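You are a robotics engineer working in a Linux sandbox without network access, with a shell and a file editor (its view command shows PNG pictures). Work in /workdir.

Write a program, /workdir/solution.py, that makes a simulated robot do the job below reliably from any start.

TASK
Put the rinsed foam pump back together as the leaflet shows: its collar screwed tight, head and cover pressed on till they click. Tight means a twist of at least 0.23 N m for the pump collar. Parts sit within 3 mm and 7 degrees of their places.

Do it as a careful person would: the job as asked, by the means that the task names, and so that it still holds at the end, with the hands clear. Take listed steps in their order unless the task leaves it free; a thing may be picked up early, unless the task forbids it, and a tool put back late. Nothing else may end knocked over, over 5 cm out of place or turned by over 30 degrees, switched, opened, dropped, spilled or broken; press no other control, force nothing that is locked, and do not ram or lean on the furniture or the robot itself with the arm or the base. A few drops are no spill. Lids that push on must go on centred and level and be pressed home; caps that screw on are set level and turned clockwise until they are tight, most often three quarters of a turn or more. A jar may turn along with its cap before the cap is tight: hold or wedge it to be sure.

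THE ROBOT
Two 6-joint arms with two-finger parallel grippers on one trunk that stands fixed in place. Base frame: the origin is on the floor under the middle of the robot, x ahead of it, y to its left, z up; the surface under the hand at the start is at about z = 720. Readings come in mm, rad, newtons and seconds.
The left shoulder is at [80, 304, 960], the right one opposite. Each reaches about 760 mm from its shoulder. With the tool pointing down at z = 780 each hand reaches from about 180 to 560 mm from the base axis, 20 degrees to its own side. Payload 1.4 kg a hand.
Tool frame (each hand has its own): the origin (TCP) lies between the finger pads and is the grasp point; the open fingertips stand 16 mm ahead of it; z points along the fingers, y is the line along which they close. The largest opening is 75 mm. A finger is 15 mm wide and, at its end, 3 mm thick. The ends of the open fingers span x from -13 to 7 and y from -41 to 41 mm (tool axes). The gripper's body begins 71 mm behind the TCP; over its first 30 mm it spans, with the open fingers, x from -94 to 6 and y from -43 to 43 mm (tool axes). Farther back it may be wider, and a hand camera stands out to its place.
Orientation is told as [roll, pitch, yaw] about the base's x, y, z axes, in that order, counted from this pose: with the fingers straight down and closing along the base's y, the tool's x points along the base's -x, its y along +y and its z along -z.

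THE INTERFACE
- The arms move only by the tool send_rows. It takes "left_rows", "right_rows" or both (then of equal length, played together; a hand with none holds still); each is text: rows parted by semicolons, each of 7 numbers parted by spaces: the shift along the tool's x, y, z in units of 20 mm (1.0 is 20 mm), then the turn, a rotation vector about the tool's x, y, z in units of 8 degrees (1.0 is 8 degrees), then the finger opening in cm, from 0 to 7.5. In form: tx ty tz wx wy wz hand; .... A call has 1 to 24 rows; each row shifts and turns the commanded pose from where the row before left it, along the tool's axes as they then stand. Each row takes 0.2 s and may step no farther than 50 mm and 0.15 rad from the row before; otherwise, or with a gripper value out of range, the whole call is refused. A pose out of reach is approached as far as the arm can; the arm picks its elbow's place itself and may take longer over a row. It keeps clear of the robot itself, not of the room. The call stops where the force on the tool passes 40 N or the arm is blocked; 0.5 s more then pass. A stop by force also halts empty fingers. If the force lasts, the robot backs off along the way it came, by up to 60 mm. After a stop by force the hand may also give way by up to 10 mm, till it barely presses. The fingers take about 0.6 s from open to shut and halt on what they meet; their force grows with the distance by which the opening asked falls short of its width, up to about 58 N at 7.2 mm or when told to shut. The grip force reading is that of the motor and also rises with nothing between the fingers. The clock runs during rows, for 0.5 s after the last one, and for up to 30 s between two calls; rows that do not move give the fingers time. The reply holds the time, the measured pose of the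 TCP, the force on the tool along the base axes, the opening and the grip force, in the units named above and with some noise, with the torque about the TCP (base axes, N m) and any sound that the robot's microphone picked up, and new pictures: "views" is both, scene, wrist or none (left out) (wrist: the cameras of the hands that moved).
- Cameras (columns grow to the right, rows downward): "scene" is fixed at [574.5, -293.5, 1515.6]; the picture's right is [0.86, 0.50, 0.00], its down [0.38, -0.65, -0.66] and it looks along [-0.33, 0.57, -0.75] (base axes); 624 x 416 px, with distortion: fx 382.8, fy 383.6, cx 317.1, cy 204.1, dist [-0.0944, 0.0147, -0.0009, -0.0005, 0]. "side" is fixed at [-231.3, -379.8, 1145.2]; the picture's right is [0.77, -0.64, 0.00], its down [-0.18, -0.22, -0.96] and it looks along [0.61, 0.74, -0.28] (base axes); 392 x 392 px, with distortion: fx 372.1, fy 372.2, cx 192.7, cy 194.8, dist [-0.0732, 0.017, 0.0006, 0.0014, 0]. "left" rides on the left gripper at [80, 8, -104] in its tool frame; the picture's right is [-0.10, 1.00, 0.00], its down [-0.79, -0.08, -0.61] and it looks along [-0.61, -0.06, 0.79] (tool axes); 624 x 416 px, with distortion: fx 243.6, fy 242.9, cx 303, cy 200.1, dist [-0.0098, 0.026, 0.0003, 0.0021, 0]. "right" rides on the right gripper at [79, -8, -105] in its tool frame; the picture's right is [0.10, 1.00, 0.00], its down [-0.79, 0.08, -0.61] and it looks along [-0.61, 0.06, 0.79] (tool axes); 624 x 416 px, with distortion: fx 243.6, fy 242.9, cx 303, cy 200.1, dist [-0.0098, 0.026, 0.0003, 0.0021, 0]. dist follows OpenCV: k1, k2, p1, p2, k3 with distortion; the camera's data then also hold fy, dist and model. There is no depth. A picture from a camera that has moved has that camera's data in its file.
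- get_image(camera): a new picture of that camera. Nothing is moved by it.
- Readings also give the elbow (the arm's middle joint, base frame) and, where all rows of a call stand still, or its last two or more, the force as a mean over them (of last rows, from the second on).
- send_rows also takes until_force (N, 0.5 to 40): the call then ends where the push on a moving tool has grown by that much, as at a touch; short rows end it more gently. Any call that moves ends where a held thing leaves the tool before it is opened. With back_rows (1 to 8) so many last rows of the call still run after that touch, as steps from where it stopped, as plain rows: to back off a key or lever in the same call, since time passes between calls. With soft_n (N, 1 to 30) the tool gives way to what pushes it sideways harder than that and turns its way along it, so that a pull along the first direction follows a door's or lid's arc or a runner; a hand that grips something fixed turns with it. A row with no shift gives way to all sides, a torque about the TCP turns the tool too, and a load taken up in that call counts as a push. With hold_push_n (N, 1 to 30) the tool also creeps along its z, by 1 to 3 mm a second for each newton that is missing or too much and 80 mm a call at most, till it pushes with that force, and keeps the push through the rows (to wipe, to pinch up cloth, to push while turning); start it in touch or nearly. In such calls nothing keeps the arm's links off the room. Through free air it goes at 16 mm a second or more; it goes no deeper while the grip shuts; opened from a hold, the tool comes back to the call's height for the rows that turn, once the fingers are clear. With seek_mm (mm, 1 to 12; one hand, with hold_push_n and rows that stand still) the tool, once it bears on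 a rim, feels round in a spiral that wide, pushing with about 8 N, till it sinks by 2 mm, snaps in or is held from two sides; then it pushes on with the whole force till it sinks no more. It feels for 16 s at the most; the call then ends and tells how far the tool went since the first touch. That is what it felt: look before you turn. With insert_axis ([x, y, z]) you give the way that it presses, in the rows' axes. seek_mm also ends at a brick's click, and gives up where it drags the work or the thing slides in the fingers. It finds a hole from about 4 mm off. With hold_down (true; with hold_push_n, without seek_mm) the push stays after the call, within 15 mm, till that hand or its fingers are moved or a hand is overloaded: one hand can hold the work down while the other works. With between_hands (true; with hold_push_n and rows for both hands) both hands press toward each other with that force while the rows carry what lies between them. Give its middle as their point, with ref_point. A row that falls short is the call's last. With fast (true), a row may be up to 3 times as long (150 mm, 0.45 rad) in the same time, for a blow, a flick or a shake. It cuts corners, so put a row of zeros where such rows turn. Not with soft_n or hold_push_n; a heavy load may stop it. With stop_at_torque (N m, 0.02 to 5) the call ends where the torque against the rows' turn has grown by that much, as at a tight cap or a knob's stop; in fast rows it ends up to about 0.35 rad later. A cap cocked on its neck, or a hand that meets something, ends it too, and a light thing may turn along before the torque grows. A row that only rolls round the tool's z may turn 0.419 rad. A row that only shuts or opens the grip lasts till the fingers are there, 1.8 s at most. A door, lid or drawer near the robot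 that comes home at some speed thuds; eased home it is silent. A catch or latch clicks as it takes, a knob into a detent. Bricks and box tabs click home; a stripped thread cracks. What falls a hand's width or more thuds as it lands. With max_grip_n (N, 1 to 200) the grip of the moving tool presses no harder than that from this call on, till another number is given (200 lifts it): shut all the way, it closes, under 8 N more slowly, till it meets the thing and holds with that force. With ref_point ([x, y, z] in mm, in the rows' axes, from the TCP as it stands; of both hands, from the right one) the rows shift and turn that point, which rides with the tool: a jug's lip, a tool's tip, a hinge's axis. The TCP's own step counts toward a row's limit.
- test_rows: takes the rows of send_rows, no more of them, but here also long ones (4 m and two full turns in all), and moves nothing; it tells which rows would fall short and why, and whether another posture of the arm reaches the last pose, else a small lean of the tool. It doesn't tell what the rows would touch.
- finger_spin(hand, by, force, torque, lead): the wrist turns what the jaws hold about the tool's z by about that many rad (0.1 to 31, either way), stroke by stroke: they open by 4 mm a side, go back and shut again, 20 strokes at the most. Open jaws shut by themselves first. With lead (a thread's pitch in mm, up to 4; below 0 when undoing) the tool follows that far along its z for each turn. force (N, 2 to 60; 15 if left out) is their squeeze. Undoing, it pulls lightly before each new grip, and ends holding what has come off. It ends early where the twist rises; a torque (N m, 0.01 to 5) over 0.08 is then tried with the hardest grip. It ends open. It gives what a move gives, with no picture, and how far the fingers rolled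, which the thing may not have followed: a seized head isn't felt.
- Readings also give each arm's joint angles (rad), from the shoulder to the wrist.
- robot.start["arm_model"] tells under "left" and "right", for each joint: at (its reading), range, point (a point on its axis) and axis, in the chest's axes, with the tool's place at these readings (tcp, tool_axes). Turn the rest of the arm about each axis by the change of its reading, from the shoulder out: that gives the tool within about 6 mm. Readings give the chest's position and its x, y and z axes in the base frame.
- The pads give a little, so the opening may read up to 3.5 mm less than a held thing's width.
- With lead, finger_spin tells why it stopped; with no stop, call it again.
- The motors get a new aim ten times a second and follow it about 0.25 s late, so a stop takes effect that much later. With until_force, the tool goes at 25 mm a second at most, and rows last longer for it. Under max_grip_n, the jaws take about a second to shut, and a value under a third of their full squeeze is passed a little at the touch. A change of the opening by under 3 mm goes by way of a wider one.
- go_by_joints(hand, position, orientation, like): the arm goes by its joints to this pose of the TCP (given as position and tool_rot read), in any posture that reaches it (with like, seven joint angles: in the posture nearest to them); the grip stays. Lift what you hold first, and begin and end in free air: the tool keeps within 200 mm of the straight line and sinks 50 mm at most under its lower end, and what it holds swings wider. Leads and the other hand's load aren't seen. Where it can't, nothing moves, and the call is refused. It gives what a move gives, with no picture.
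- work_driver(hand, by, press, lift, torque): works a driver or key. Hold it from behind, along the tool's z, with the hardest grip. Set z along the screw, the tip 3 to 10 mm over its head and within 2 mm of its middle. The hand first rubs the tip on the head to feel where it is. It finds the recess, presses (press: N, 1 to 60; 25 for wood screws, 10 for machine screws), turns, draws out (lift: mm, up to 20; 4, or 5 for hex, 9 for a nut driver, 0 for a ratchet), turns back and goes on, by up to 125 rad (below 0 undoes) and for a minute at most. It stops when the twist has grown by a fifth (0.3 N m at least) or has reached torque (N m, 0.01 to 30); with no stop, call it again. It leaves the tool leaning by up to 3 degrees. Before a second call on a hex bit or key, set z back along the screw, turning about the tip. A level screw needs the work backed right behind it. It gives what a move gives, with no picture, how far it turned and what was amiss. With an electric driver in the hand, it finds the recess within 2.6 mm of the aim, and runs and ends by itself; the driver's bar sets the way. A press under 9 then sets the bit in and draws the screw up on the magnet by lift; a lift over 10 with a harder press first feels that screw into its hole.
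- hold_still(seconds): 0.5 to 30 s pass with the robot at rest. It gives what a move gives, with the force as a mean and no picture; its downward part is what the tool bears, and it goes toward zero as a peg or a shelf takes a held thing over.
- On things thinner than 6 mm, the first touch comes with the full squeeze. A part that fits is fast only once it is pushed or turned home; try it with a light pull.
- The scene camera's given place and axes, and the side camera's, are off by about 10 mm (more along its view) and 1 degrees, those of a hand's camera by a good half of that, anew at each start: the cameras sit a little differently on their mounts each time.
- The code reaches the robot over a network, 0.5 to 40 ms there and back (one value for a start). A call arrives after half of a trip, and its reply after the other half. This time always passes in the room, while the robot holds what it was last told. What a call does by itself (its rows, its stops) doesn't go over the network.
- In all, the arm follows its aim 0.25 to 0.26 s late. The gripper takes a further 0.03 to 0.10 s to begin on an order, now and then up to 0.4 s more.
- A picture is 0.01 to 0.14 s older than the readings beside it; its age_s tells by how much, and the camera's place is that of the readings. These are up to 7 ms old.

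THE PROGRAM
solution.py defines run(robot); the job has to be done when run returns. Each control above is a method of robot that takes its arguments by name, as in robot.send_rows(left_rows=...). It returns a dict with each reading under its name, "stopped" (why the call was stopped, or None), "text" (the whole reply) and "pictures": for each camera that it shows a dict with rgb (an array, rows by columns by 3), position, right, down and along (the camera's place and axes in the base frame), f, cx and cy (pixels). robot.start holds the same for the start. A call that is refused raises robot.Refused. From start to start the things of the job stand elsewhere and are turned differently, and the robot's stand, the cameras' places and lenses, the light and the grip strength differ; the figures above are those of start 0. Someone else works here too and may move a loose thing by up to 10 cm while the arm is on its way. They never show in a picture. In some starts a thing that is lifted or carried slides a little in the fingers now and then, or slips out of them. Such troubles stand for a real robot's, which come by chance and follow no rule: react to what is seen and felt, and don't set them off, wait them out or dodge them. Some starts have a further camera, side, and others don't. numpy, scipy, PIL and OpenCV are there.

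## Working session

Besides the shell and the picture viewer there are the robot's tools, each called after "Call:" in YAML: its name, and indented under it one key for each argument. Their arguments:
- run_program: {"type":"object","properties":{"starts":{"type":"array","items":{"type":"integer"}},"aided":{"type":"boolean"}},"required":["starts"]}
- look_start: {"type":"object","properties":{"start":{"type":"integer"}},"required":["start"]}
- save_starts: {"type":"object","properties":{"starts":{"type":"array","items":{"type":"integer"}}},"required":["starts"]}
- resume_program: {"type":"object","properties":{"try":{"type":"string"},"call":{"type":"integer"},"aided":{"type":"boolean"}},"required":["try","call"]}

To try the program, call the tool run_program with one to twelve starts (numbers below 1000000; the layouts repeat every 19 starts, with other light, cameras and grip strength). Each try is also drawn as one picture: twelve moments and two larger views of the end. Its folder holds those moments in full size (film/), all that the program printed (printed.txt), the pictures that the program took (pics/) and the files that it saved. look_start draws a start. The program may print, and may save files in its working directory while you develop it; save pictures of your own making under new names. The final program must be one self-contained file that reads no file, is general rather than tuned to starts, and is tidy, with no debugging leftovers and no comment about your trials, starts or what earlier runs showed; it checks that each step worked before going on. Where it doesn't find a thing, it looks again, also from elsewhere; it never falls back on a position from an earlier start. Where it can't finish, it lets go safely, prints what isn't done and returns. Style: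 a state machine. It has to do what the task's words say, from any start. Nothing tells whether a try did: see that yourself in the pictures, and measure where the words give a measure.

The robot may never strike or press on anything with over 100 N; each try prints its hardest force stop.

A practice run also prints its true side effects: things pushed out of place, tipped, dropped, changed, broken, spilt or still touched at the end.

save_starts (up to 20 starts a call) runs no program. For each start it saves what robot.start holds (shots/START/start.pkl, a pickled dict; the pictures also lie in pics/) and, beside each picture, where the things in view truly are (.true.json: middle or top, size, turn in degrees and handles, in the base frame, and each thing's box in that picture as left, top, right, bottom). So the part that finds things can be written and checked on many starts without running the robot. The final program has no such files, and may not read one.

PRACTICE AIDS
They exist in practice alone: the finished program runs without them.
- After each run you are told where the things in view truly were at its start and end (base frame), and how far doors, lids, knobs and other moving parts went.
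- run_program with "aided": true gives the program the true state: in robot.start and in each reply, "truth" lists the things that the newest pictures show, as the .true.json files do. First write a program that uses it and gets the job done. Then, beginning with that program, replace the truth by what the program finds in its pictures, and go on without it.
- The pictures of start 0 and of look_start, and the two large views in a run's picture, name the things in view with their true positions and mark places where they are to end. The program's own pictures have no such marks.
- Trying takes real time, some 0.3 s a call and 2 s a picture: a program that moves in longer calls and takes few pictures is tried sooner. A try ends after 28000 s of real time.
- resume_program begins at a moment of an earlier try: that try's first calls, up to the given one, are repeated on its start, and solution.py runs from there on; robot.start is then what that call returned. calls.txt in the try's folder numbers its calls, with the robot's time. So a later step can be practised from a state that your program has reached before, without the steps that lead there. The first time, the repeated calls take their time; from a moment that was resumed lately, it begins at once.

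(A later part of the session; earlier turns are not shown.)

Call:
run_program:
  starts: [64,65,66,68,69,70,128,81]
  aided: true

```text
start 64: the program ran to its end; ended at 832 s after 522 calls; force stops 0; side effects: none; picture: runs/044_start64/film.png
truly, at the start (base frame, mm): pump bottle middle [261.0, 114.0, 779.0], turned 0.0 degrees; pump barrel middle [366.0, 183.0, 732.0], turned 179.0 degrees; pump spring middle [265.0, 47.0, 738.0], turned -64.0 degrees; valve pin middle [264.0, 313.0, 748.0], turned -79.0 degrees; pump piston middle [412.0, 162.0, 743.0], turned -105.0 degrees; foam mesh middle [240.0, 458.0, 730.0], turned -4.0 degrees; pump collar middle [452.0, 25.0, 735.0], turned -40.0 degrees; pump head middle [430.0, 227.0, 734.0], turned -24.0 degrees; pump cover middle [244.0, 210.0, 747.0], turned -108.0 degrees; filter housing middle [305.0, -145.0, 785.0], turned -90.0 degrees; filter housing middle [393.0, -145.0, 785.0], turned -90.0 degrees; parts holder middle [308.0, 321.0, 762.0], turned -79.0 degrees; sediment cartridge middle [305.0, -240.0, 777.0], turned -90.0 degrees; drip grid middle [227.0, -200.0, 733.0], turned -90.0 degrees; filter housing middle [481.0, -145.0, 785.0], turned -90.0 degrees; carbon cartridge middle [393.0, -240.0, 777.0], turned -90.0 degrees
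truly, at the end (base frame, mm): pump bottle middle [354.0, 131.0, 779.0], turned -95.0 degrees; pump barrel middle [353.0, 130.0, 789.0], turned -93.0 degrees; pump spring middle [353.0, 130.0, 800.0], turned -87.0 degrees; pump piston middle [353.0, 130.0, 844.0], turned 154.0 degrees; pump collar middle [354.0, 131.0, 841.0], turned 10.0 degrees; pump head middle [351.0, 129.0, 872.0], turned -55.0 degrees; pump cover middle [354.0, 131.0, 867.0], turned -132.0 degrees; sediment cartridge middle [305.0, -240.0, 777.0], turned -90.0 degrees; seal ring middle [245.0, -352.0, 734.0], turned -90.0 degrees; carbon cartridge middle [393.0, -240.0, 777.0], turned -90.0 degrees; parts holder middle [308.0, 321.0, 762.0], turned -79.0 degrees; filter housing middle [305.0, -145.0, 785.0], turned -90.0 degrees; seal ring middle [245.0, -440.0, 734.0], turned -90.0 degrees; drip grid middle [227.0, -200.0, 733.0], turned -90.0 degrees; filter housing middle [393.0, -145.0, 785.0], turned -90.0 degrees; seal rest middle [245.0, -440.0, 726.0], turned -90.0 degrees
The pump is assembled.
END calls 522 pics 95 real 1414 cpu 117 setbacks 0 MB 342

start 65: the program ran to its end; ended at 939 s after 578 calls; force stops 0; side effects: none; picture: runs/044_start65/film.png
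truly, at the start (base frame, mm): pump bottle middle [485.0, 137.0, 779.0], turned 121.0 degrees; pump barrel middle [457.0, 2.0, 732.0], turned 32.0 degrees; pump spring middle [319.0, 358.0, 743.0], turned 79.0 degrees; valve pin middle [324.0, 331.0, 748.0], turned -102.0 degrees; pump piston middle [379.0, 56.0, 743.0], turned 88.0 degrees; foam mesh middle [439.0, 208.0, 730.0], turned 35.0 degrees; pump collar middle [311.0, 203.0, 735.0], turned -168.0 degrees; pump head middle [234.0, 195.0, 734.0], turned -156.0 degrees; pump cover middle [317.0, 124.0, 747.0], turned -17.0 degrees; parts holder middle [369.0, 322.0, 762.0], turned -102.0 degrees; filter housing middle [305.0, -195.0, 785.0], turned -90.0 degrees; filter housing middle [393.0, -195.0, 785.0], turned -90.0 degrees; filter housing middle [481.0, -195.0, 785.0], turned -90.0 degrees; drip grid middle [227.0, -250.0, 733.0], turned -90.0 degrees; sediment cartridge middle [305.0, -290.0, 777.0], turned -90.0 degrees; carbon cartridge middle [393.0, -290.0, 777.0], turned -90.0 degrees
truly, at the end (base frame, mm): pump bottle middle [343.0, 236.0, 779.0], turned -143.0 degrees; pump barrel middle [343.0, 236.0, 789.0], turned 15.0 degrees; pump spring middle [343.0, 237.0, 800.0], turned 110.0 degrees; valve pin middle [343.0, 237.0, 815.0], turned 46.0 degrees; pump piston middle [343.0, 237.0, 844.0], turned -56.0 degrees; foam mesh middle [343.0, 237.0, 868.0], turned 85.0 degrees; pump collar middle [343.0, 236.0, 841.0], turned -81.0 degrees; pump head middle [340.0, 237.0, 872.0], turned -96.0 degrees; pump cover middle [343.0, 236.0, 867.0], turned 14.0 degrees; sediment cartridge middle [305.0, -290.0, 777.0], turned -90.0 degrees; filter housing middle [305.0, -195.0, 785.0], turned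 -90.0 degrees; carbon cartridge middle [393.0, -290.0, 777.0], turned -90.0 degrees; seal ring middle [245.0, -402.0, 734.0], turned -90.0 degrees; filter housing middle [393.0, -195.0, 785.0], turned -90.0 degrees; drip grid middle [227.0, -250.0, 733.0], turned -90.0 degrees; parts holder middle [368.0, 321.0, 762.0], turned -102.0 degrees
The pump is assembled.
END calls 578 pics 101 real 1557 cpu 128 setbacks 0 MB 347

start 66: the program ran to its end; ended at 1135 s after 467 calls; force stops 0; side effects: none; picture: runs/044_start66/film.png
truly, at the start (base frame, mm): pump bottle middle [342.0, 370.0, 779.0], turned 75.0 degrees; pump barrel middle [280.0, 329.0, 732.0], turned -95.0 degrees; pump spring middle [367.0, 92.0, 738.0], turned -165.0 degrees; valve pin middle [285.0, 272.0, 748.0], turned -88.0 degrees; pump piston middle [228.0, 159.0, 743.0], turned 21.0 degrees; foam mesh middle [421.0, 196.0, 730.0], turned 176.0 degrees; pump collar middle [245.0, -34.0, 735.0], turned -140.0 degrees; pump head middle [371.0, 22.0, 734.0], turned 170.0 degrees; pump cover middle [340.0, 171.0, 747.0], turned -59.0 degrees; parts holder middle [330.0, 274.0, 762.0], turned -88.0 degrees; filter housing middle [255.0, -195.0, 785.0], turned -90.0 degrees; filter housing middle [343.0, -195.0, 785.0], turned -90.0 degrees; filter housing middle [431.0, -195.0, 785.0], turned -90.0 degrees; leaflet middle [591.0, 193.0, 853.0], turned -88.0 degrees; sediment cartridge middle [255.0, -290.0, 777.0], turned -90.0 degrees; drip grid middle [177.0, -250.0, 733.0], turned -90.0 degrees
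truly, at the end (base frame, mm): pump bottle middle [274.0, 79.0, 779.0], turned -34.0 degrees; pump barrel middle [280.0, 329.0, 732.0], turned -95.0 degrees; pump spring middle [367.0, 92.0, 738.0], turned -165.0 degrees; valve pin middle [285.0, 272.0, 748.0], turned -88.0 degrees; pump piston middle [228.0, 159.0, 743.0], turned 21.0 degrees; foam mesh middle [421.0, 196.0, 730.0], turned 176.0 degrees; pump collar middle [245.0, -34.0, 735.0], turned -140.0 degrees; pump head middle [371.0, 22.0, 734.0], turned 170.0 degrees; pump cover middle [340.0, 171.0, 747.0], turned -59.0 degrees; sediment cartridge middle [255.0, -290.0, 777.0], turned -90.0 degrees; filter housing middle [255.0, -195.0, 785.0], turned -90.0 degrees; carbon cartridge middle [343.0, -290.0, 777.0], turned -90.0 degrees; filter housing middle [343.0, -195.0, 785.0], turned -90.0 degrees; parts holder middle [330.0, 274.0, 762.0], turned -88.0 degrees; seal ring middle [195.0, -402.0, 734.0], turned -90.0 degrees; drip grid middle [177.0, -250.0, 733.0], turned -90.0 degrees
setback: the barrel cannot be gripped where it seems to be
setback: the barrel cannot be gripped where it seems to be
setback: the barrel cannot be gripped where it seems to be
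Not done: the barrel is not fitted; the spring is not fitted; the pin is not fitted; the p
END calls 467 pics 116 real 1392 cpu 299 setbacks 20 MB 283

start 68: the program ran to its end; ended at 919 s after 550 calls; force stops 0; side effects: none; picture: runs/044_start68/film.png
truly, at the start (base frame, mm): pump bottle middle [478.0, 186.0, 779.0], turned -170.0 degrees; pump barrel middle [290.0, 86.0, 732.0], turned -20.0 degrees; pump spring middle [205.0, 333.0, 738.0], turned 29.0 degrees; valve pin middle [327.0, 347.0, 748.0], turned -82.0 degrees; pump piston middle [347.0, 258.0, 743.0], turned -132.0 degrees; foam mesh middle [411.0, 239.0, 730.0], turned -105.0 degrees; pump collar middle [292.0, -16.0, 735.0], turned -100.0 degrees; pump head middle [237.0, 181.0, 734.0], turned -54.0 degrees; pump cover middle [395.0, -35.0, 747.0], turned -28.0 degrees; filter housing middle [305.0, -145.0, 785.0], turned -90.0 degrees; filter housing middle [393.0, -145.0, 785.0], turned -90.0 degrees; parts holder middle [372.0, 353.0, 762.0], turned -82.0 degrees; sediment cartridge middle [305.0, -240.0, 777.0], turned -90.0 degrees; filter housing middle [481.0, -145.0, 785.0], turned -90.0 degrees; drip grid middle [227.0, -200.0, 733.0], turned -90.0 degrees; carbon cartridge middle [393.0, -240.0, 777.0], turned -90.0 degrees
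truly, at the end (base frame, mm): pump bottle middle [342.0, 142.0, 779.0], turned 25.0 degrees; pump barrel middle [341.0, 142.0, 789.0], turned -121.0 degrees; valve pin middle [341.0, 143.0, 815.0], turned 62.0 degrees; pump piston middle [342.0, 143.0, 844.0], turned 24.0 degrees; foam mesh middle [342.0, 143.0, 868.0], turned -135.0 degrees; pump collar middle [342.0, 142.0, 841.0], turned 8.0 degrees; pump head middle [341.0, 140.0, 872.0], turned -23.0 degrees; pump cover middle [342.0, 142.0, 867.0], turned -37.0 degrees; sediment cartridge middle [305.0, -240.0, 777.0], turned -90.0 degrees; seal ring middle [245.0, -352.0, 734.0], turned -90.0 degrees; carbon cartridge middle [393.0, -240.0, 777.0], turned -90.0 degrees; filter housing middle [305.0, -145.0, 785.0], turned -90.0 degrees; parts holder middle [371.0, 353.0, 762.0], turned -82.0 degrees; seal ring middle [245.0, -440.0, 734.0], turned -90.0 degrees; drip grid middle [227.0, -200.0, 733.0], turned -90.0 degrees; seal rest middle [245.0, -440.0, 726.0], turned -90.0 degrees
setback: the head's nozzle would be between the fingers
The pump is assembled.
END calls 550 pics 100 real 1456 cpu 123 setbacks 1 MB 343

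start 69: the program ran to its end; ended at 936 s after 539 calls; force stops 0; side effects: none; picture: runs/044_start69/film.png
truly, at the start (base frame, mm): pump bottle middle [390.0, -131.0, 779.0], turned -97.0 degrees; pump barrel middle [403.0, 270.0, 740.0], turned -172.0 degrees; pump spring middle [429.0, 36.0, 738.0], turned 82.0 degrees; valve pin middle [291.0, 238.0, 748.0], turned -91.0 degrees; pump piston middle [292.0, -136.0, 743.0], turned 1.0 degrees; foam mesh middle [205.0, 63.0, 730.0], turned -10.0 degrees; pump collar middle [274.0, 50.0, 735.0], turned -7.0 degrees; pump head middle [342.0, 102.0, 734.0], turned 41.0 degrees; pump cover middle [329.0, -31.0, 747.0], turned -84.0 degrees; filter housing middle [343.0, -245.0, 785.0], turned -90.0 degrees; filter housing middle [255.0, -245.0, 785.0], turned -90.0 degrees; filter housing middle [431.0, -245.0, 785.0], turned -90.0 degrees; carbon cartridge middle [343.0, -340.0, 777.0], turned -90.0 degrees; sediment cartridge middle [255.0, -340.0, 777.0], turned -90.0 degrees; ceramic cartridge middle [431.0, -340.0, 777.0], turned -90.0 degrees; drip grid middle [177.0, -300.0, 733.0], turned -90.0 degrees
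truly, at the end (base frame, mm): pump bottle middle [253.0, 151.0, 779.0], turned -71.0 degrees; pump barrel middle [253.0, 151.0, 789.0], turned 82.0 degrees; pump spring middle [254.0, 150.0, 800.0], turned -78.0 degrees; valve pin middle [254.0, 150.0, 815.0], turned -54.0 degrees; pump piston middle [253.0, 151.0, 844.0], turned 80.0 degrees; foam mesh middle [254.0, 151.0, 868.0], turned 131.0 degrees; pump collar middle [253.0, 151.0, 841.0], turned 11.0 degrees; pump head middle [255.0, 152.0, 872.0], turned 131.0 degrees; pump cover middle [253.0, 151.0, 867.0], turned -24.0 degrees; filter housing middle [255.0, -245.0, 785.0], turned -90.0 degrees; sediment cartridge middle [255.0, -340.0, 777.0], turned -90.0 degrees; filter housing middle [343.0, -245.0, 785.0], turned -90.0 degrees; carbon cartridge middle [343.0, -340.0, 777.0], turned -90.0 degrees; drip grid middle [177.0, -300.0, 733.0], turned -90.0 degrees; filter housing middle [431.0, -245.0, 785.0], turned -90.0 degrees; ceramic cartridge middle [431.0, -340.0, 777.0], turned -90.0 degrees
setback: the head's nozzle would be between the fingers
The pump is assembled.
END calls 539 pics 102 real 1503 cpu 137 setbacks 1 MB 346

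start 70: the program ran to its end; ended at 884 s after 522 calls; force stops 0; side effects: none; picture: runs/044_start70/film.png
truly, at the start (base frame, mm): pump bottle middle [230.0, 228.0, 779.0], turned 161.0 degrees; pump barrel middle [400.0, 55.0, 732.0], turned -56.0 degrees; pump spring middle [331.0, 457.0, 738.0], turned 136.0 degrees; valve pin middle [272.0, 333.0, 748.0], turned -86.0 degrees; pump piston middle [331.0, 152.0, 743.0], turned 58.0 degrees; foam mesh middle [339.0, 267.0, 730.0], turned -160.0 degrees; pump collar middle [270.0, 16.0, 735.0], turned 43.0 degrees; pump head middle [218.0, 119.0, 734.0], turned 162.0 degrees; pump cover middle [453.0, 211.0, 747.0], turned -68.0 degrees; filter housing middle [305.0, -145.0, 785.0], turned -90.0 degrees; parts holder middle [317.0, 336.0, 762.0], turned -86.0 degrees; filter housing middle [393.0, -145.0, 785.0], turned -90.0 degrees; filter housing middle [481.0, -145.0, 785.0], turned -90.0 degrees; sediment cartridge middle [305.0, -240.0, 777.0], turned -90.0 degrees; drip grid middle [227.0, -200.0, 733.0], turned -90.0 degrees; carbon cartridge middle [393.0, -240.0, 777.0], turned -90.0 degrees
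truly, at the end (base frame, mm): pump bottle middle [328.0, 151.0, 779.0], turned 39.0 degrees; pump barrel middle [327.0, 151.0, 789.0], turned -97.0 degrees; pump spring middle [326.0, 151.0, 800.0], turned 45.0 degrees; pump piston middle [327.0, 152.0, 844.0], turned -53.0 degrees; pump collar middle [328.0, 151.0, 841.0], turned 153.0 degrees; pump head middle [326.0, 154.0, 872.0], turned -149.0 degrees; pump cover middle [328.0, 151.0, 867.0], turned -99.0 degrees; sediment cartridge middle [305.0, -240.0, 777.0], turned -90.0 degrees; seal ring middle [245.0, -352.0, 734.0], turned -90.0 degrees; carbon cartridge middle [393.0, -240.0, 777.0], turned -90.0 degrees; parts holder middle [317.0, 336.0, 762.0], turned -86.0 degrees; filter housing middle [305.0, -145.0, 785.0], turned -90.0 degrees; seal ring middle [245.0, -440.0, 734.0], turned -90.0 degrees; drip grid middle [227.0, -200.0, 733.0], turned -90.0 degrees; seal rest middle [245.0, -440.0, 726.0], turned -90.0 degrees; filter housing middle [393.0, -145.0, 785.0], turned -90.0 degrees
setback: the head's nozzle would be between the fingers
The pump is assembled.
END calls 522 pics 100 real 1455 cpu 125 setbacks 1 MB 347

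start 128: the program ran to its end; ended at 835 s after 495 calls; force stops 0; side effects: none; picture: runs/044_start128/film.png
truly, at the start (base frame, mm): pump bottle middle [332.0, 207.0, 779.0], turned -36.0 degrees; pump barrel middle [392.0, 420.0, 731.0], turned -89.0 degrees; pump spring middle [521.0, 381.0, 743.0], turned -160.0 degrees; valve pin middle [364.0, 362.0, 748.0], turned -78.0 degrees; pump piston middle [450.0, 470.0, 743.0], turned -111.0 degrees; foam mesh middle [508.0, 246.0, 730.0], turned -42.0 degrees; pump collar middle [280.0, 29.0, 735.0], turned -148.0 degrees; pump head middle [394.0, 284.0, 734.0], turned -85.0 degrees; pump cover middle [419.0, 74.0, 747.0], turned -50.0 degrees; filter housing middle [355.0, -145.0, 785.0], turned -90.0 degrees; parts holder middle [408.0, 371.0, 762.0], turned -78.0 degrees; filter housing middle [443.0, -145.0, 785.0], turned -90.0 degrees; drip grid middle [277.0, -200.0, 733.0], turned -90.0 degrees; sediment cartridge middle [355.0, -240.0, 777.0], turned -90.0 degrees; filter housing middle [531.0, -145.0, 785.0], turned -90.0 degrees; carbon cartridge middle [443.0, -240.0, 777.0], turned -90.0 degrees
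truly, at the end (base frame, mm): pump bottle middle [309.0, 165.0, 779.0], turned -160.0 degrees; pump barrel middle [309.0, 166.0, 789.0], turned -100.0 degrees; valve pin middle [309.0, 166.0, 815.0], turned -153.0 degrees; pump piston middle [309.0, 165.0, 844.0], turned 162.0 degrees; foam mesh middle [310.0, 165.0, 868.0], turned -166.0 degrees; pump collar middle [309.0, 165.0, 841.0], turned -130.0 degrees; pump head middle [308.0, 163.0, 872.0], turned -26.0 degrees; pump cover middle [309.0, 165.0, 867.0], turned 41.0 degrees; sediment cartridge middle [355.0, -240.0, 777.0], turned -90.0 degrees; seal ring middle [295.0, -352.0, 734.0], turned -90.0 degrees; filter housing middle [355.0, -145.0, 785.0], turned -90.0 degrees; drip grid middle [277.0, -200.0, 733.0], turned -90.0 degrees; seal ring middle [295.0, -440.0, 734.0], turned -90.0 degrees; carbon cartridge middle [443.0, -240.0, 777.0], turned -90.0 degrees; seal rest middle [295.0, -440.0, 726.0], turned -90.0 degrees; parts holder middle [406.0, 370.0, 762.0], turned -78.0 degrees
The pump is assembled.
END calls 495 pics 96 real 1388 cpu 115 setbacks 0 MB 340

start 81: the program ran to its end; ended at 852 s after 499 calls; force stops 0; side effects: none; picture: runs/044_start81/film.png
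truly, at the start (base frame, mm): pump bottle middle [270.0, 229.0, 779.0], turned 5.0 degrees; pump barrel middle [377.0, 280.0, 734.0], turned 44.0 degrees; pump spring middle [412.0, 426.0, 738.0], turned 44.0 degrees; valve pin middle [267.0, 331.0, 748.0], turned -87.0 degrees; pump piston middle [431.0, 77.0, 743.0], turned 46.0 degrees; foam mesh middle [492.0, 165.0, 730.0], turned -135.0 degrees; pump collar middle [385.0, -60.0, 735.0], turned -146.0 degrees; pump head middle [409.0, 19.0, 734.0], turned 38.0 degrees; pump cover middle [369.0, 153.0, 747.0], turned 101.0 degrees; filter housing middle [305.0, -145.0, 785.0], turned -90.0 degrees; filter housing middle [393.0, -145.0, 785.0], turned -90.0 degrees; parts holder middle [312.0, 333.0, 762.0], turned -87.0 degrees; sediment cartridge middle [305.0, -240.0, 777.0], turned -90.0 degrees; filter housing middle [481.0, -145.0, 785.0], turned -90.0 degrees; drip grid middle [227.0, -200.0, 733.0], turned -90.0 degrees; carbon cartridge middle [393.0, -240.0, 777.0], turned -90.0 degrees
truly, at the end (base frame, mm): pump bottle middle [251.0, 82.0, 779.0], turned -110.0 degrees; pump barrel middle [251.0, 81.0, 789.0], turned -95.0 degrees; pump piston middle [251.0, 81.0, 844.0], turned -37.0 degrees; foam mesh middle [251.0, 81.0, 868.0], turned -3.0 degrees; pump collar middle [251.0, 82.0, 841.0], turned -67.0 degrees; pump head middle [253.0, 83.0, 872.0], turned 120.0 degrees; pump cover middle [251.0, 82.0, 867.0], turned -179.0 degrees; sediment cartridge middle [305.0, -240.0, 777.0], turned -90.0 degrees; carbon cartridge middle [393.0, -240.0, 777.0], turned -90.0 degrees; parts holder middle [312.0, 333.0, 762.0], turned -87.0 degrees; seal ring middle [245.0, -352.0, 734.0], turned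 -90.0 degrees; filter housing middle [305.0, -145.0, 785.0], turned -90.0 degrees; filter housing middle [393.0, -145.0, 785.0], turned -90.0 degrees; seal ring middle [245.0, -440.0, 734.0], turned -90.0 degrees; drip grid middle [227.0, -200.0, 733.0], turned -90.0 degrees; seal rest middle [245.0, -440.0, 726.0], turned -90.0 degrees
setback: the head's nozzle would be between the fingers
The pump is assembled.
END calls 499 pics 95 real 1363 cpu 113 setbacks 1 MB 343
```

```bash
cd /workdir; ls; ls dev dev/src; wc -l dev/src/*.py; ls runs | tail -20
```

```text
dev
pics
runs
shots
solution.py
start0
dev:
E.pkl
__pycache__
arm.py
base.py
both.sh
build.sh
cache.py
crop.py
devrun.py
drops.py
dumps.py
e1.py
ed.py
errfit.py
errfit2.py
errs.pkl
errs.py
exp_hold.py
fallback_042.py
final.py
fing.pkl
fingers.py
lg.sh
logrobot.py
mont.py
ov.py
phys.py
pics.py
pump.py
pump_old.py
reach.py
show.py
src
src_v1
src_v2
src_v3
src_v4
src_v5
src_v6
src_v7
surveys
t1.py
t_al.py
t_body.py
t_body2.py
t_cage.py
t_cmp.py
t_cov.py
t_dry.py
t_fine.py
t_fine2.py
t_fine3.py
t_grip.py
t_head.py
t_hold.py
t_holder.py
t_hunt.py
t_loc.py
t_look.py
t_mc.py
t_mem.py
t_neck.py
t_ortho.py
t_pale.py
t_pick.py
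t_plan.py
t_scene.py
t_spr.py
t_spr2.py
t_study.py
t_survey.py
t_sv.py
t_sv2.py
t_tilt.py
t_top.py
t_v.py
truth.py
vis.py
wrapper.py

dev/src:
1_geometry.py
2_parts.py
3_vision.py
4_room.py
5_arm.py
6_plans.py
7_job.py
   190 dev/src/1_geometry.py
   169 dev/src/2_parts.py
   398 dev/src/3_vision.py
   290 dev/src/4_room.py
   244 dev/src/5_arm.py
   303 dev/src/6_plans.py
   836 dev/src/7_job.py
  2430 total
041_start45
041_start48
041_start51
041_start55
042_start57
043_start58
043_start59
043_start60
043_start61
043_start62
043_start63
043_start67
044_start128
044_start64
044_start65
044_start66
044_start68
044_start69
044_start70
044_start81
```

```bash
cd /workdir; cat dev/src/6_plans.py
```

```text
# ---------------------------------------------------------------- planning

PINCH_DEPTH = 10.0
APPROACH = 45.0
CAMERA_PITCH = 0.658
WORK_SPOT = np.array([335.0, 150.0])


def ease(arm, tcps, rots, gap, without=(), beside=None):
    """How freely an arm can take each series of poses (last axis): up to 2, and -inf where it cannot."""
    q = arm.solve(tcps, np.broadcast_to(rots, tcps.shape + (3,)))
    merit = np.minimum(joint_room(q).min(-1), 0.45) / 0.45
    able, free = merit > 0.12, np.full(merit.shape, 20.0)
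    for k in range(q.shape[-2]):
        free[able] = np.minimum(free[able], arm.clearance(q[able, k], gap, (), without, beside, low=True))
        able &= free > 0
    merit += np.sqrt(np.abs(free) / 20) - 1.5 * np.exp(-np.abs(free) / 2.5) - 2 * arm.shuns(q).max(-1)
    return np.where(able, merit, -np.inf)


def way_out(room, body):
    """The sideways shift, mostly none, after which a part can be lifted straight up."""
    sideways = [np.zeros(3)] + [length * unit(way * [1, 1, 0]) + 3 * UP for length in (10, 30, 55, 80)
                                for way in (body.axis, *about(2, circle(12))[:, :, 0])]
    balls = body.balls()[:, :3]
    now = room.distance(balls, (body.kind, "table"))
    least = np.where(now > 0, np.minimum(now, 3) - 2.5, -np.inf)
    for shift in sideways:
        steps = np.vstack([np.linspace(0.2, 1, 5)[:, None] * shift, shift + np.arange(6, 100, 6)[:, None] * UP])
        if (room.distance(balls + steps[:, None], (body.kind, "table")) > least).all():
            return shift
    return sideways[0]


@dataclass
class Grip:
    """A way to take a part: at the height pinch, with the fingers set aside along the tool's x.

    A lying part may be taken askew by skew. It then swivels on the table as the fingers shut.
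    """
    arm: Arm
    body: Body
    pinch: float
    play: float
    aside: float = 0.0
    skew: float = 0.0
    rot: np.ndarray = None
    merit: float = 0.0

    @property
    def width(self):
        return self.body.kind.width_at(self.pinch)

    @property
    def opening(self):
        return min(self.width + self.play, 75)

    @property
    def tcp(self):
        """Raised where the fingertips would touch the table."""
        tcp = self.body.at(self.pinch) + self.rot @ [self.aside, 0, -PINCH_DEPTH]
        tips = carried(np.vstack(hand_balls(self.opening)[:2]), tcp, self.rot)
        return tcp + UP * np.maximum(TABLE + 1.2 - (tips[..., 2] - tips[..., 3]).min(-1), 0)[..., None]

    @property
    def gripped(self):
        pinch = self.body.at(self.pinch)
        return self.body.moved(-pinch).moved(pinch, about(2, self.skew))

    @property
    def load(self):
        return self.gripped.moved(-self.rot.T @ self.tcp, self.rot.T)

    def on(self, body):
        """This grip on the part where it is seen now, turned with it if the arm can follow."""
        turned = replace(self, body=body, rot=swing_onto(self.body.axis, body.axis) @ self.rot)
        return turned if joint_room(self.arm.solve(turned.tcp, turned.rot)) > 0.05 else replace(self, body=body)

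    def approach(self):
        """Shifts along the tool's axes from this grip to where the hand stops to look, the farthest first.

        Beside something tall, the hand looks from farther up as well and comes down away from that.
        """
        sides, backs = np.array([0, -4, 4, -8, 8]), np.array([14, 30, APPROACH, 55, 65, APPROACH + 35])
        tcps = self.tcp + grid(sides, [0], -backs) @ self.rot.T
        free = self.arm.clearance(self.arm.solve(tcps, np.array([self.rot] * len(tcps))), without=(self.body.kind, "table"))
        free = free.reshape(len(sides), -1)
        far = free[0, 2] < 10 and free[0, -1] > free[0, 2] + 3
        side = sides[np.minimum(free[:, :6 if far else 3].min(1), 7).argmax()]
        return grid([side], [0], [-APPROACH - 35, -APPROACH - 20, -14] if far else [-APPROACH, -14])

    def leanings(self, nozzle):
        """This grip at its best for each lean of the fingers against the part's axis."""
        body = self.gripped
        heading, lean = grid(circle(36), np.r_[span(np.pi, 0.15), -0.07, 0.07]).T
        rot = frame(body.axis) @ facing(heading, lean)
        keep = (np.abs(rot[:, 2, 1]) < 0.2) & (rot[:, 2, 2] < -0.3)
        rot, lean = rot[keep], lean[keep]
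        tcp, out = replace(self, rot=rot).tcp, way_out(self.arm.room, self.body)
        shut = carried(np.vstack(hand_balls(self.width + 1.5)), tcp, rot)
        poses = np.stack([tcp, *(tcp - back * rot[:, :, 2] for back in (APPROACH / 2, APPROACH))], 1)
        merit = np.minimum(ease(self.arm, poses, rot[:, None], self.opening, (body.kind,)),
                           ease(self.arm, tcp[:, None] + out + np.array([0 * UP, 25 * UP, 50 * UP]), rot[:, None],
                                self.width, (body.kind,)))
        merit -= 2 * np.abs(rot[:, 2, 1]) + 0.5 * (1 + rot[:, 2, 2]) + 1.5 * np.abs(np.sin(lean)) * body.upright
        merit -= 8 * np.maximum(np.abs(rot @ unit(self.arm.eye) @ body.axis) - 0.88, 0) * (not body.kind.stands)
        if nozzle is not None:
            merit -= 4 * np.maximum(np.abs(rot[:, :, 1] @ nozzle) - 0.3, 0)
        able = merit > -np.inf
        merit[able] -= 1.5 * ~self.arm.room.in_sight(poses[able, 1] + rot[able] @ self.arm.eye, body.at(self.pinch), (body.kind,))
        core = (body.at(self.pinch + span(4, 2)[:, None]) - tcp[:, None]) @ rot
        merit[~((np.abs(core[..., 0]) < 6) & (core[..., 2] < FINGERTIP - 1)).any(1)] = -np.inf
        merit[(body.distance(shut[..., :3]) - shut[..., 3]).min(1) < 0] = -np.inf
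        best = [np.nonzero(lean == value)[0][merit[lean == value].argmax()] for value in np.unique(lean)]
        return [replace(self, rot=rot[k], merit=self.merit + merit[k]) for k in best if merit[k] > -np.inf]


def placings(arm, load, width, goal, rise):
    """Merits, TCPs and tool axes for bringing a held part down to goal from rise above it.

    Where the fingers, shut or opened, would meet the pump, the poses end that much higher.
    """
    rot = turn(circle(36)[:, None] * goal.axis) @ frame(goal.axis) @ frame(load.axis).T
    tcp = goal.middle - rot @ load.middle
    gap, without, lift = width + 8, (load.kind,), 0.0
    if goal.upright and goal.at(0)[2] > TABLE + 10:
        fingers = carried(np.vstack(hand_balls(width)[:2] + hand_balls(gap)[:2]), tcp[0], rot[0])
        lifts = np.arange(0, 60, 0.5)
        free = (arm.room.distance(fingers[:, :3] + lifts[:, None, None] * UP, without) - fingers[:, 3]).min(1)
        lift = lifts[free < 1.5].max(initial=-0.5) + 0.5
    tcp = tcp + lift * UP
    merit = ease(arm, tcp[:, None] + np.array([4, 25, max(rise - lift, 50)])[:, None] * UP, rot[:, None], gap, without)
    return merit - 5 * np.abs(rot[:, 2, 1]), tcp, rot


def best_grip(arms, body, pinches, goals, rise, nozzle=None):
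    """The best grip that leads to one of the goals (pairs of merit and Body), and that goal.

    Narrower openings, grips beside the part's middle and grips askew are tried where the room is tight.
    """
    best = -np.inf, None, None
    ends = [body] + [replace(body, axis=-body.axis)] * (body.kind is SPRING and not body.upright)
    ways = [(22, 0, 0, 0.0), (22, -3, 0, 0.3), (11, 0, 0, 0.5), (11, -3, 0, 0.8), (11, 3, 0, 0.9)]
    askew = [(22, 0, skew, 0.7 + 2 * abs(skew)) for skew in (0.3, -0.3, 0.55, -0.55)]
    for play, aside, skew, cost in ways + askew if abs(body.axis[2]) < 0.7 else ways:
        for arm, end, pinch in product(arms, ends, pinches):
            handicap = cost + 0.5 * (arm.side < 0)
            if best[0] > max((worth for worth, _ in goals), default=-9) + 3.4 - handicap:
                continue
            grips = Grip(arm, end, pinch, play, aside, skew, merit=-handicap).leanings(nozzle)
            for grip, (worth, goal) in product(sorted(grips, key=lambda grip: -grip.merit), goals):
                if grip.merit + worth + 2 > best[0]:
                    total = grip.merit + worth + placings(arm, grip.load, grip.width, goal, rise)[0].max()
                    best = max(best, (total, grip, goal), key=lambda option: option[0])
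    return best


def spot_merit(room, kind, xy):
    """How good places are for setting a part down: clear of other things, and handy for both arms."""
    points = np.c_[xy, np.full(len(xy), TABLE + 15)]
    free = room.distance(points, (kind, "table")) - kind.radius
    return np.minimum(free, 55) / 30 - 3 * (free < 12) - (norm(xy - WORK_SPOT) / 130) ** 2


def free_spots(room, kind, count):
    xy = grid(np.arange(250, 450, 10), np.arange(-40, 340, 10))
    merit = spot_merit(room, kind, xy)
    for _ in range(count):
        yield merit.max(), xy[merit.argmax()]
        merit[norm(xy - xy[merit.argmax()]) < 50] = -np.inf


def waysides(arms, body, seat, rise):
    """Merits and poses in which a part may be set down, to be taken from there in a better grip."""
    room, kind = arms[0].room, body.kind
    spots = list(free_spots(room, kind, 4))
    found = [(merit + 3, standing(kind, xy)) for merit, xy in spots if kind.stands]
    lying = []
    for merit, xy in spots if seat and not body.upright else ():
        for rest in list(other_ways(kind, xy))[::2]:
            if abs(rest.axis[2]) < 0.9 and room.distance(rest.balls()[:, :3], (kind, "table")).min() > 14:
                grips = Grip(arms[0], rest, kind.pinch, 22).leanings(None)
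                onward = [grip.merit + placings(grip.arm, grip.load, grip.width, seat, rise)[0].max() for grip in grips]
                lying += [(merit / 2 + max(onward) - 3, rest)] if onward and max(onward) > -np.inf else []
        if len(lying) > 5:
            break
    return found + sorted(lying, key=lambda option: -option[0])[:8]


def viewpoints(arm, target, rises, distances, without=()):
    """Merits, TCPs, tool axes and sight lines of poses from which the camera sees target beside the fingers."""
    heading, rise, distance, below, aside = grid(circle(24), rises, distances, (0.15, 0.4), (-0.5, 0, 0.5)).T
    sight = np.c_[np.cos(rise) * np.cos(heading), np.cos(rise) * np.sin(heading), -np.sin(rise)]
    eye = target - distance[:, None] * sight
    rot = facing(heading + aside, np.pi / 2 - rise + below - CAMERA_PITCH)
    tcp = eye - rot @ arm.eye
    merit = ease(arm, tcp[:, None], rot[:, None], 75.0) - distance / 120 - 0.2 * np.abs(aside)
    keep = merit > -np.inf
    keep[keep] = arm.clearance(arm.solve(tcp[keep], rot[keep]), 75.0) > 12
    keep[keep] = arm.room.in_sight(eye[keep], target, without)
    return merit[keep], tcp[keep], rot[keep], sight[keep]


def plan_watch(arm, mouth, merits, paths, rots):
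    """Which of an arm's paths to take, and a pose from which the other hand then watches from the side."""
    view_merits, view_tcps, view_rots, sights = viewpoints(arm.other, mouth, (0.2, 0.4, 0.6), (150, 180, 215, 260), SEAT)
    view_joints = arm.other.solve(view_tcps, view_rots)
    coming = np.linspace(arm.other.solve(*arm.other.parked), view_joints, 8, axis=1)[:, 3:-1]
    best = -np.inf, None, None
    for k in np.argsort(-merits)[:24:2]:
        if merits[k] == -np.inf or not len(sights):
            break
        joints = arm.solve(paths[k], np.array([rots[k]] * len(paths[k])))
        beside = arm.balls(joints, arm.gap + 12, arm.load).reshape(-1, 4)
        own_sight = unit((mouth - paths[k, 0] - rots[k] @ arm.eye) * [1, 1, 0])
        across = np.abs(np.cross(own_sight, unit(sights * [1, 1, 0]))[:, 2])
        merit = merits[k] + view_merits + 3 * np.minimum(across, 0.92)
        chosen = np.argsort(-merit)[:400]
        free = arm.other.clearance(view_joints[chosen], 75.0, without=(*SEAT, "table"), beside=beside)
        merit = np.where(free > 14, merit[chosen] + np.minimum(free, 35) / 25, -np.inf)
        chosen, merit = chosen[np.argsort(-merit)[:200:5]], -np.sort(-merit)[:200:5]
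        free = arm.other.clearance(coming[chosen].reshape(-1, 6), 75.0, without=(*SEAT, "table"), beside=beside)
        merit += np.minimum(free.reshape(len(chosen), -1).min(1), 0) / 25
        if merit.max() > best[0]:
            v = chosen[merit.argmax()]
            best = merit.max(), k, (view_tcps[v], view_rots[v])
    if best[1] is None:
        raise Setback("there is no room for both hands at the pump")
    return best[1:]


def plan_insertion(arm, goal, rise, mouth):
    """The inserting hand's last pose, and the pose of the other hand that watches."""
    merits, tcps, rots = placings(arm, arm.load[0], arm.gap, goal, rise)
    top = goal.middle[2] + rise - (rots[0] @ arm.load[0].middle)[2]
    paths = tcps[:, None] + np.linspace(0, max(top - tcps[0, 2], 50), 3)[:, None] * UP
    k, watch = plan_watch(arm, mouth, merits, paths, rots)
    return (tcps[k], rots[k]), watch


def collar_poses(xy, yaws, lift=0.0, lean=0.0):
    rot = facing(yaws, lean)
    return np.r_[xy[:2], TABLE + SEAT[COLLAR] + COLLAR.pinch + lift] - PINCH_DEPTH * rot[..., 2], rot


def stroke_range(arm, xy):
    """The widest run of yaws through which a hand can turn the collar, from the highest down."""
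    yaws = np.arctan2(*(xy - arm.base[:2])[::-1]) - span(2.4, 0.07)
    tcp, rot = collar_poses(xy, yaws)
    able = ease(arm, tcp[:, None] + np.array([0 * UP, 45 * UP]), rot[:, None], 75.0, SEAT) > 0.9
    runs = np.split(np.arange(len(yaws)), np.nonzero(np.diff(able))[0] + 1)
    return yaws[max(runs, key=lambda run: able[run].sum())] if able.any() else yaws[:0]


HOLD_HEIGHT, HOLD_APPROACH, HOLD_TURN = 42.0, 60.0, 0.6


@dataclass
class Hold:
    """How one hand holds the bottle, at xy and lift over the table, while the other turns the collar.

    The turning hand leans by lean, takes the collar at first_yaw and starts each stroke at yaw.
    """
    xy: np.ndarray
    lift: float
    rot: np.ndarray
    first_yaw: float
    yaw: float
    lean: float


def plan_hold(turner, spot):
    """The merit of the best Hold, and that Hold. There is room for both hands only with the pump lifted."""
    holder, best = turner.other, (-np.inf, None)
    heading, lean = grid(circle(36), (1.3, 1.4, 1.5)).T
    rots, tilts, yaws = facing(heading, lean), np.array([0, -0.25, -0.5]), circle(36)
    tcp, rot = collar_poses(spot, yaws, 0, tilts[:, None])
    taking = ease(turner, np.stack([tcp, tcp - 40 * rot[..., 2], tcp + 80 * UP], -2), rot[..., None, :, :], 72.0, PUMP_BELOW_MESH)
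    for xy, lift in product((spot, *grid((330, 390), (80, 160))), (50, 80, 130)):
        worth = -lift / 150 - norm(xy - spot) / 150
        if worth + 6 < best[0]:
            continue
        tcps = np.r_[xy, TABLE + lift + HOLD_HEIGHT] - np.array([4, HOLD_APPROACH])[:, None] * rots[:, None, :, 2]
        merits = worth + ease(holder, tcps, rots[:, None], 75.0, PUMP_BELOW_MESH)
        merits[holder.clearance(holder.solve(tcps[:, 0], rots), 75.0, without=PUMP_BELOW_MESH) < 4] = -np.inf
        for k in np.argsort(-merits)[:8]:
            if merits[k] + 4 <= best[0]:
                break
            middle, tilt = grid(heading[k] + span(0.6, 0.3), tilts).T
            tcp, rot = collar_poses(xy, middle[:, None] + [HOLD_TURN / 2, 0, -HOLD_TURN / 2], lift, tilt[:, None])
            beside = holder.balls(holder.solve(tcps[k, 0], rots[k]), 75.0)
            free = turner.clearance(turner.solve(tcp, rot).reshape(-1, 6), 62.0, (), PUMP_BELOW_MESH, beside)
            free = free.reshape(-1, 3).min(1)
            merit = merits[k] + ease(turner, tcp, rot, 62.0, PUMP_BELOW_MESH) + np.minimum(free, 30) / 15 + tilt
            merit += np.tile(np.minimum(taking.max(1) - 1.5, 0), len(merit) // len(tilts))
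            merit[free < 10] = -np.inf
            j = merit.argmax()
            if merit[j] > best[0]:
                best = merit[j], Hold(xy, lift, rots[k], yaws[taking[j % len(tilts)].argmax()],
                                      middle[j] + HOLD_TURN / 2, tilt[j])
    return best
```

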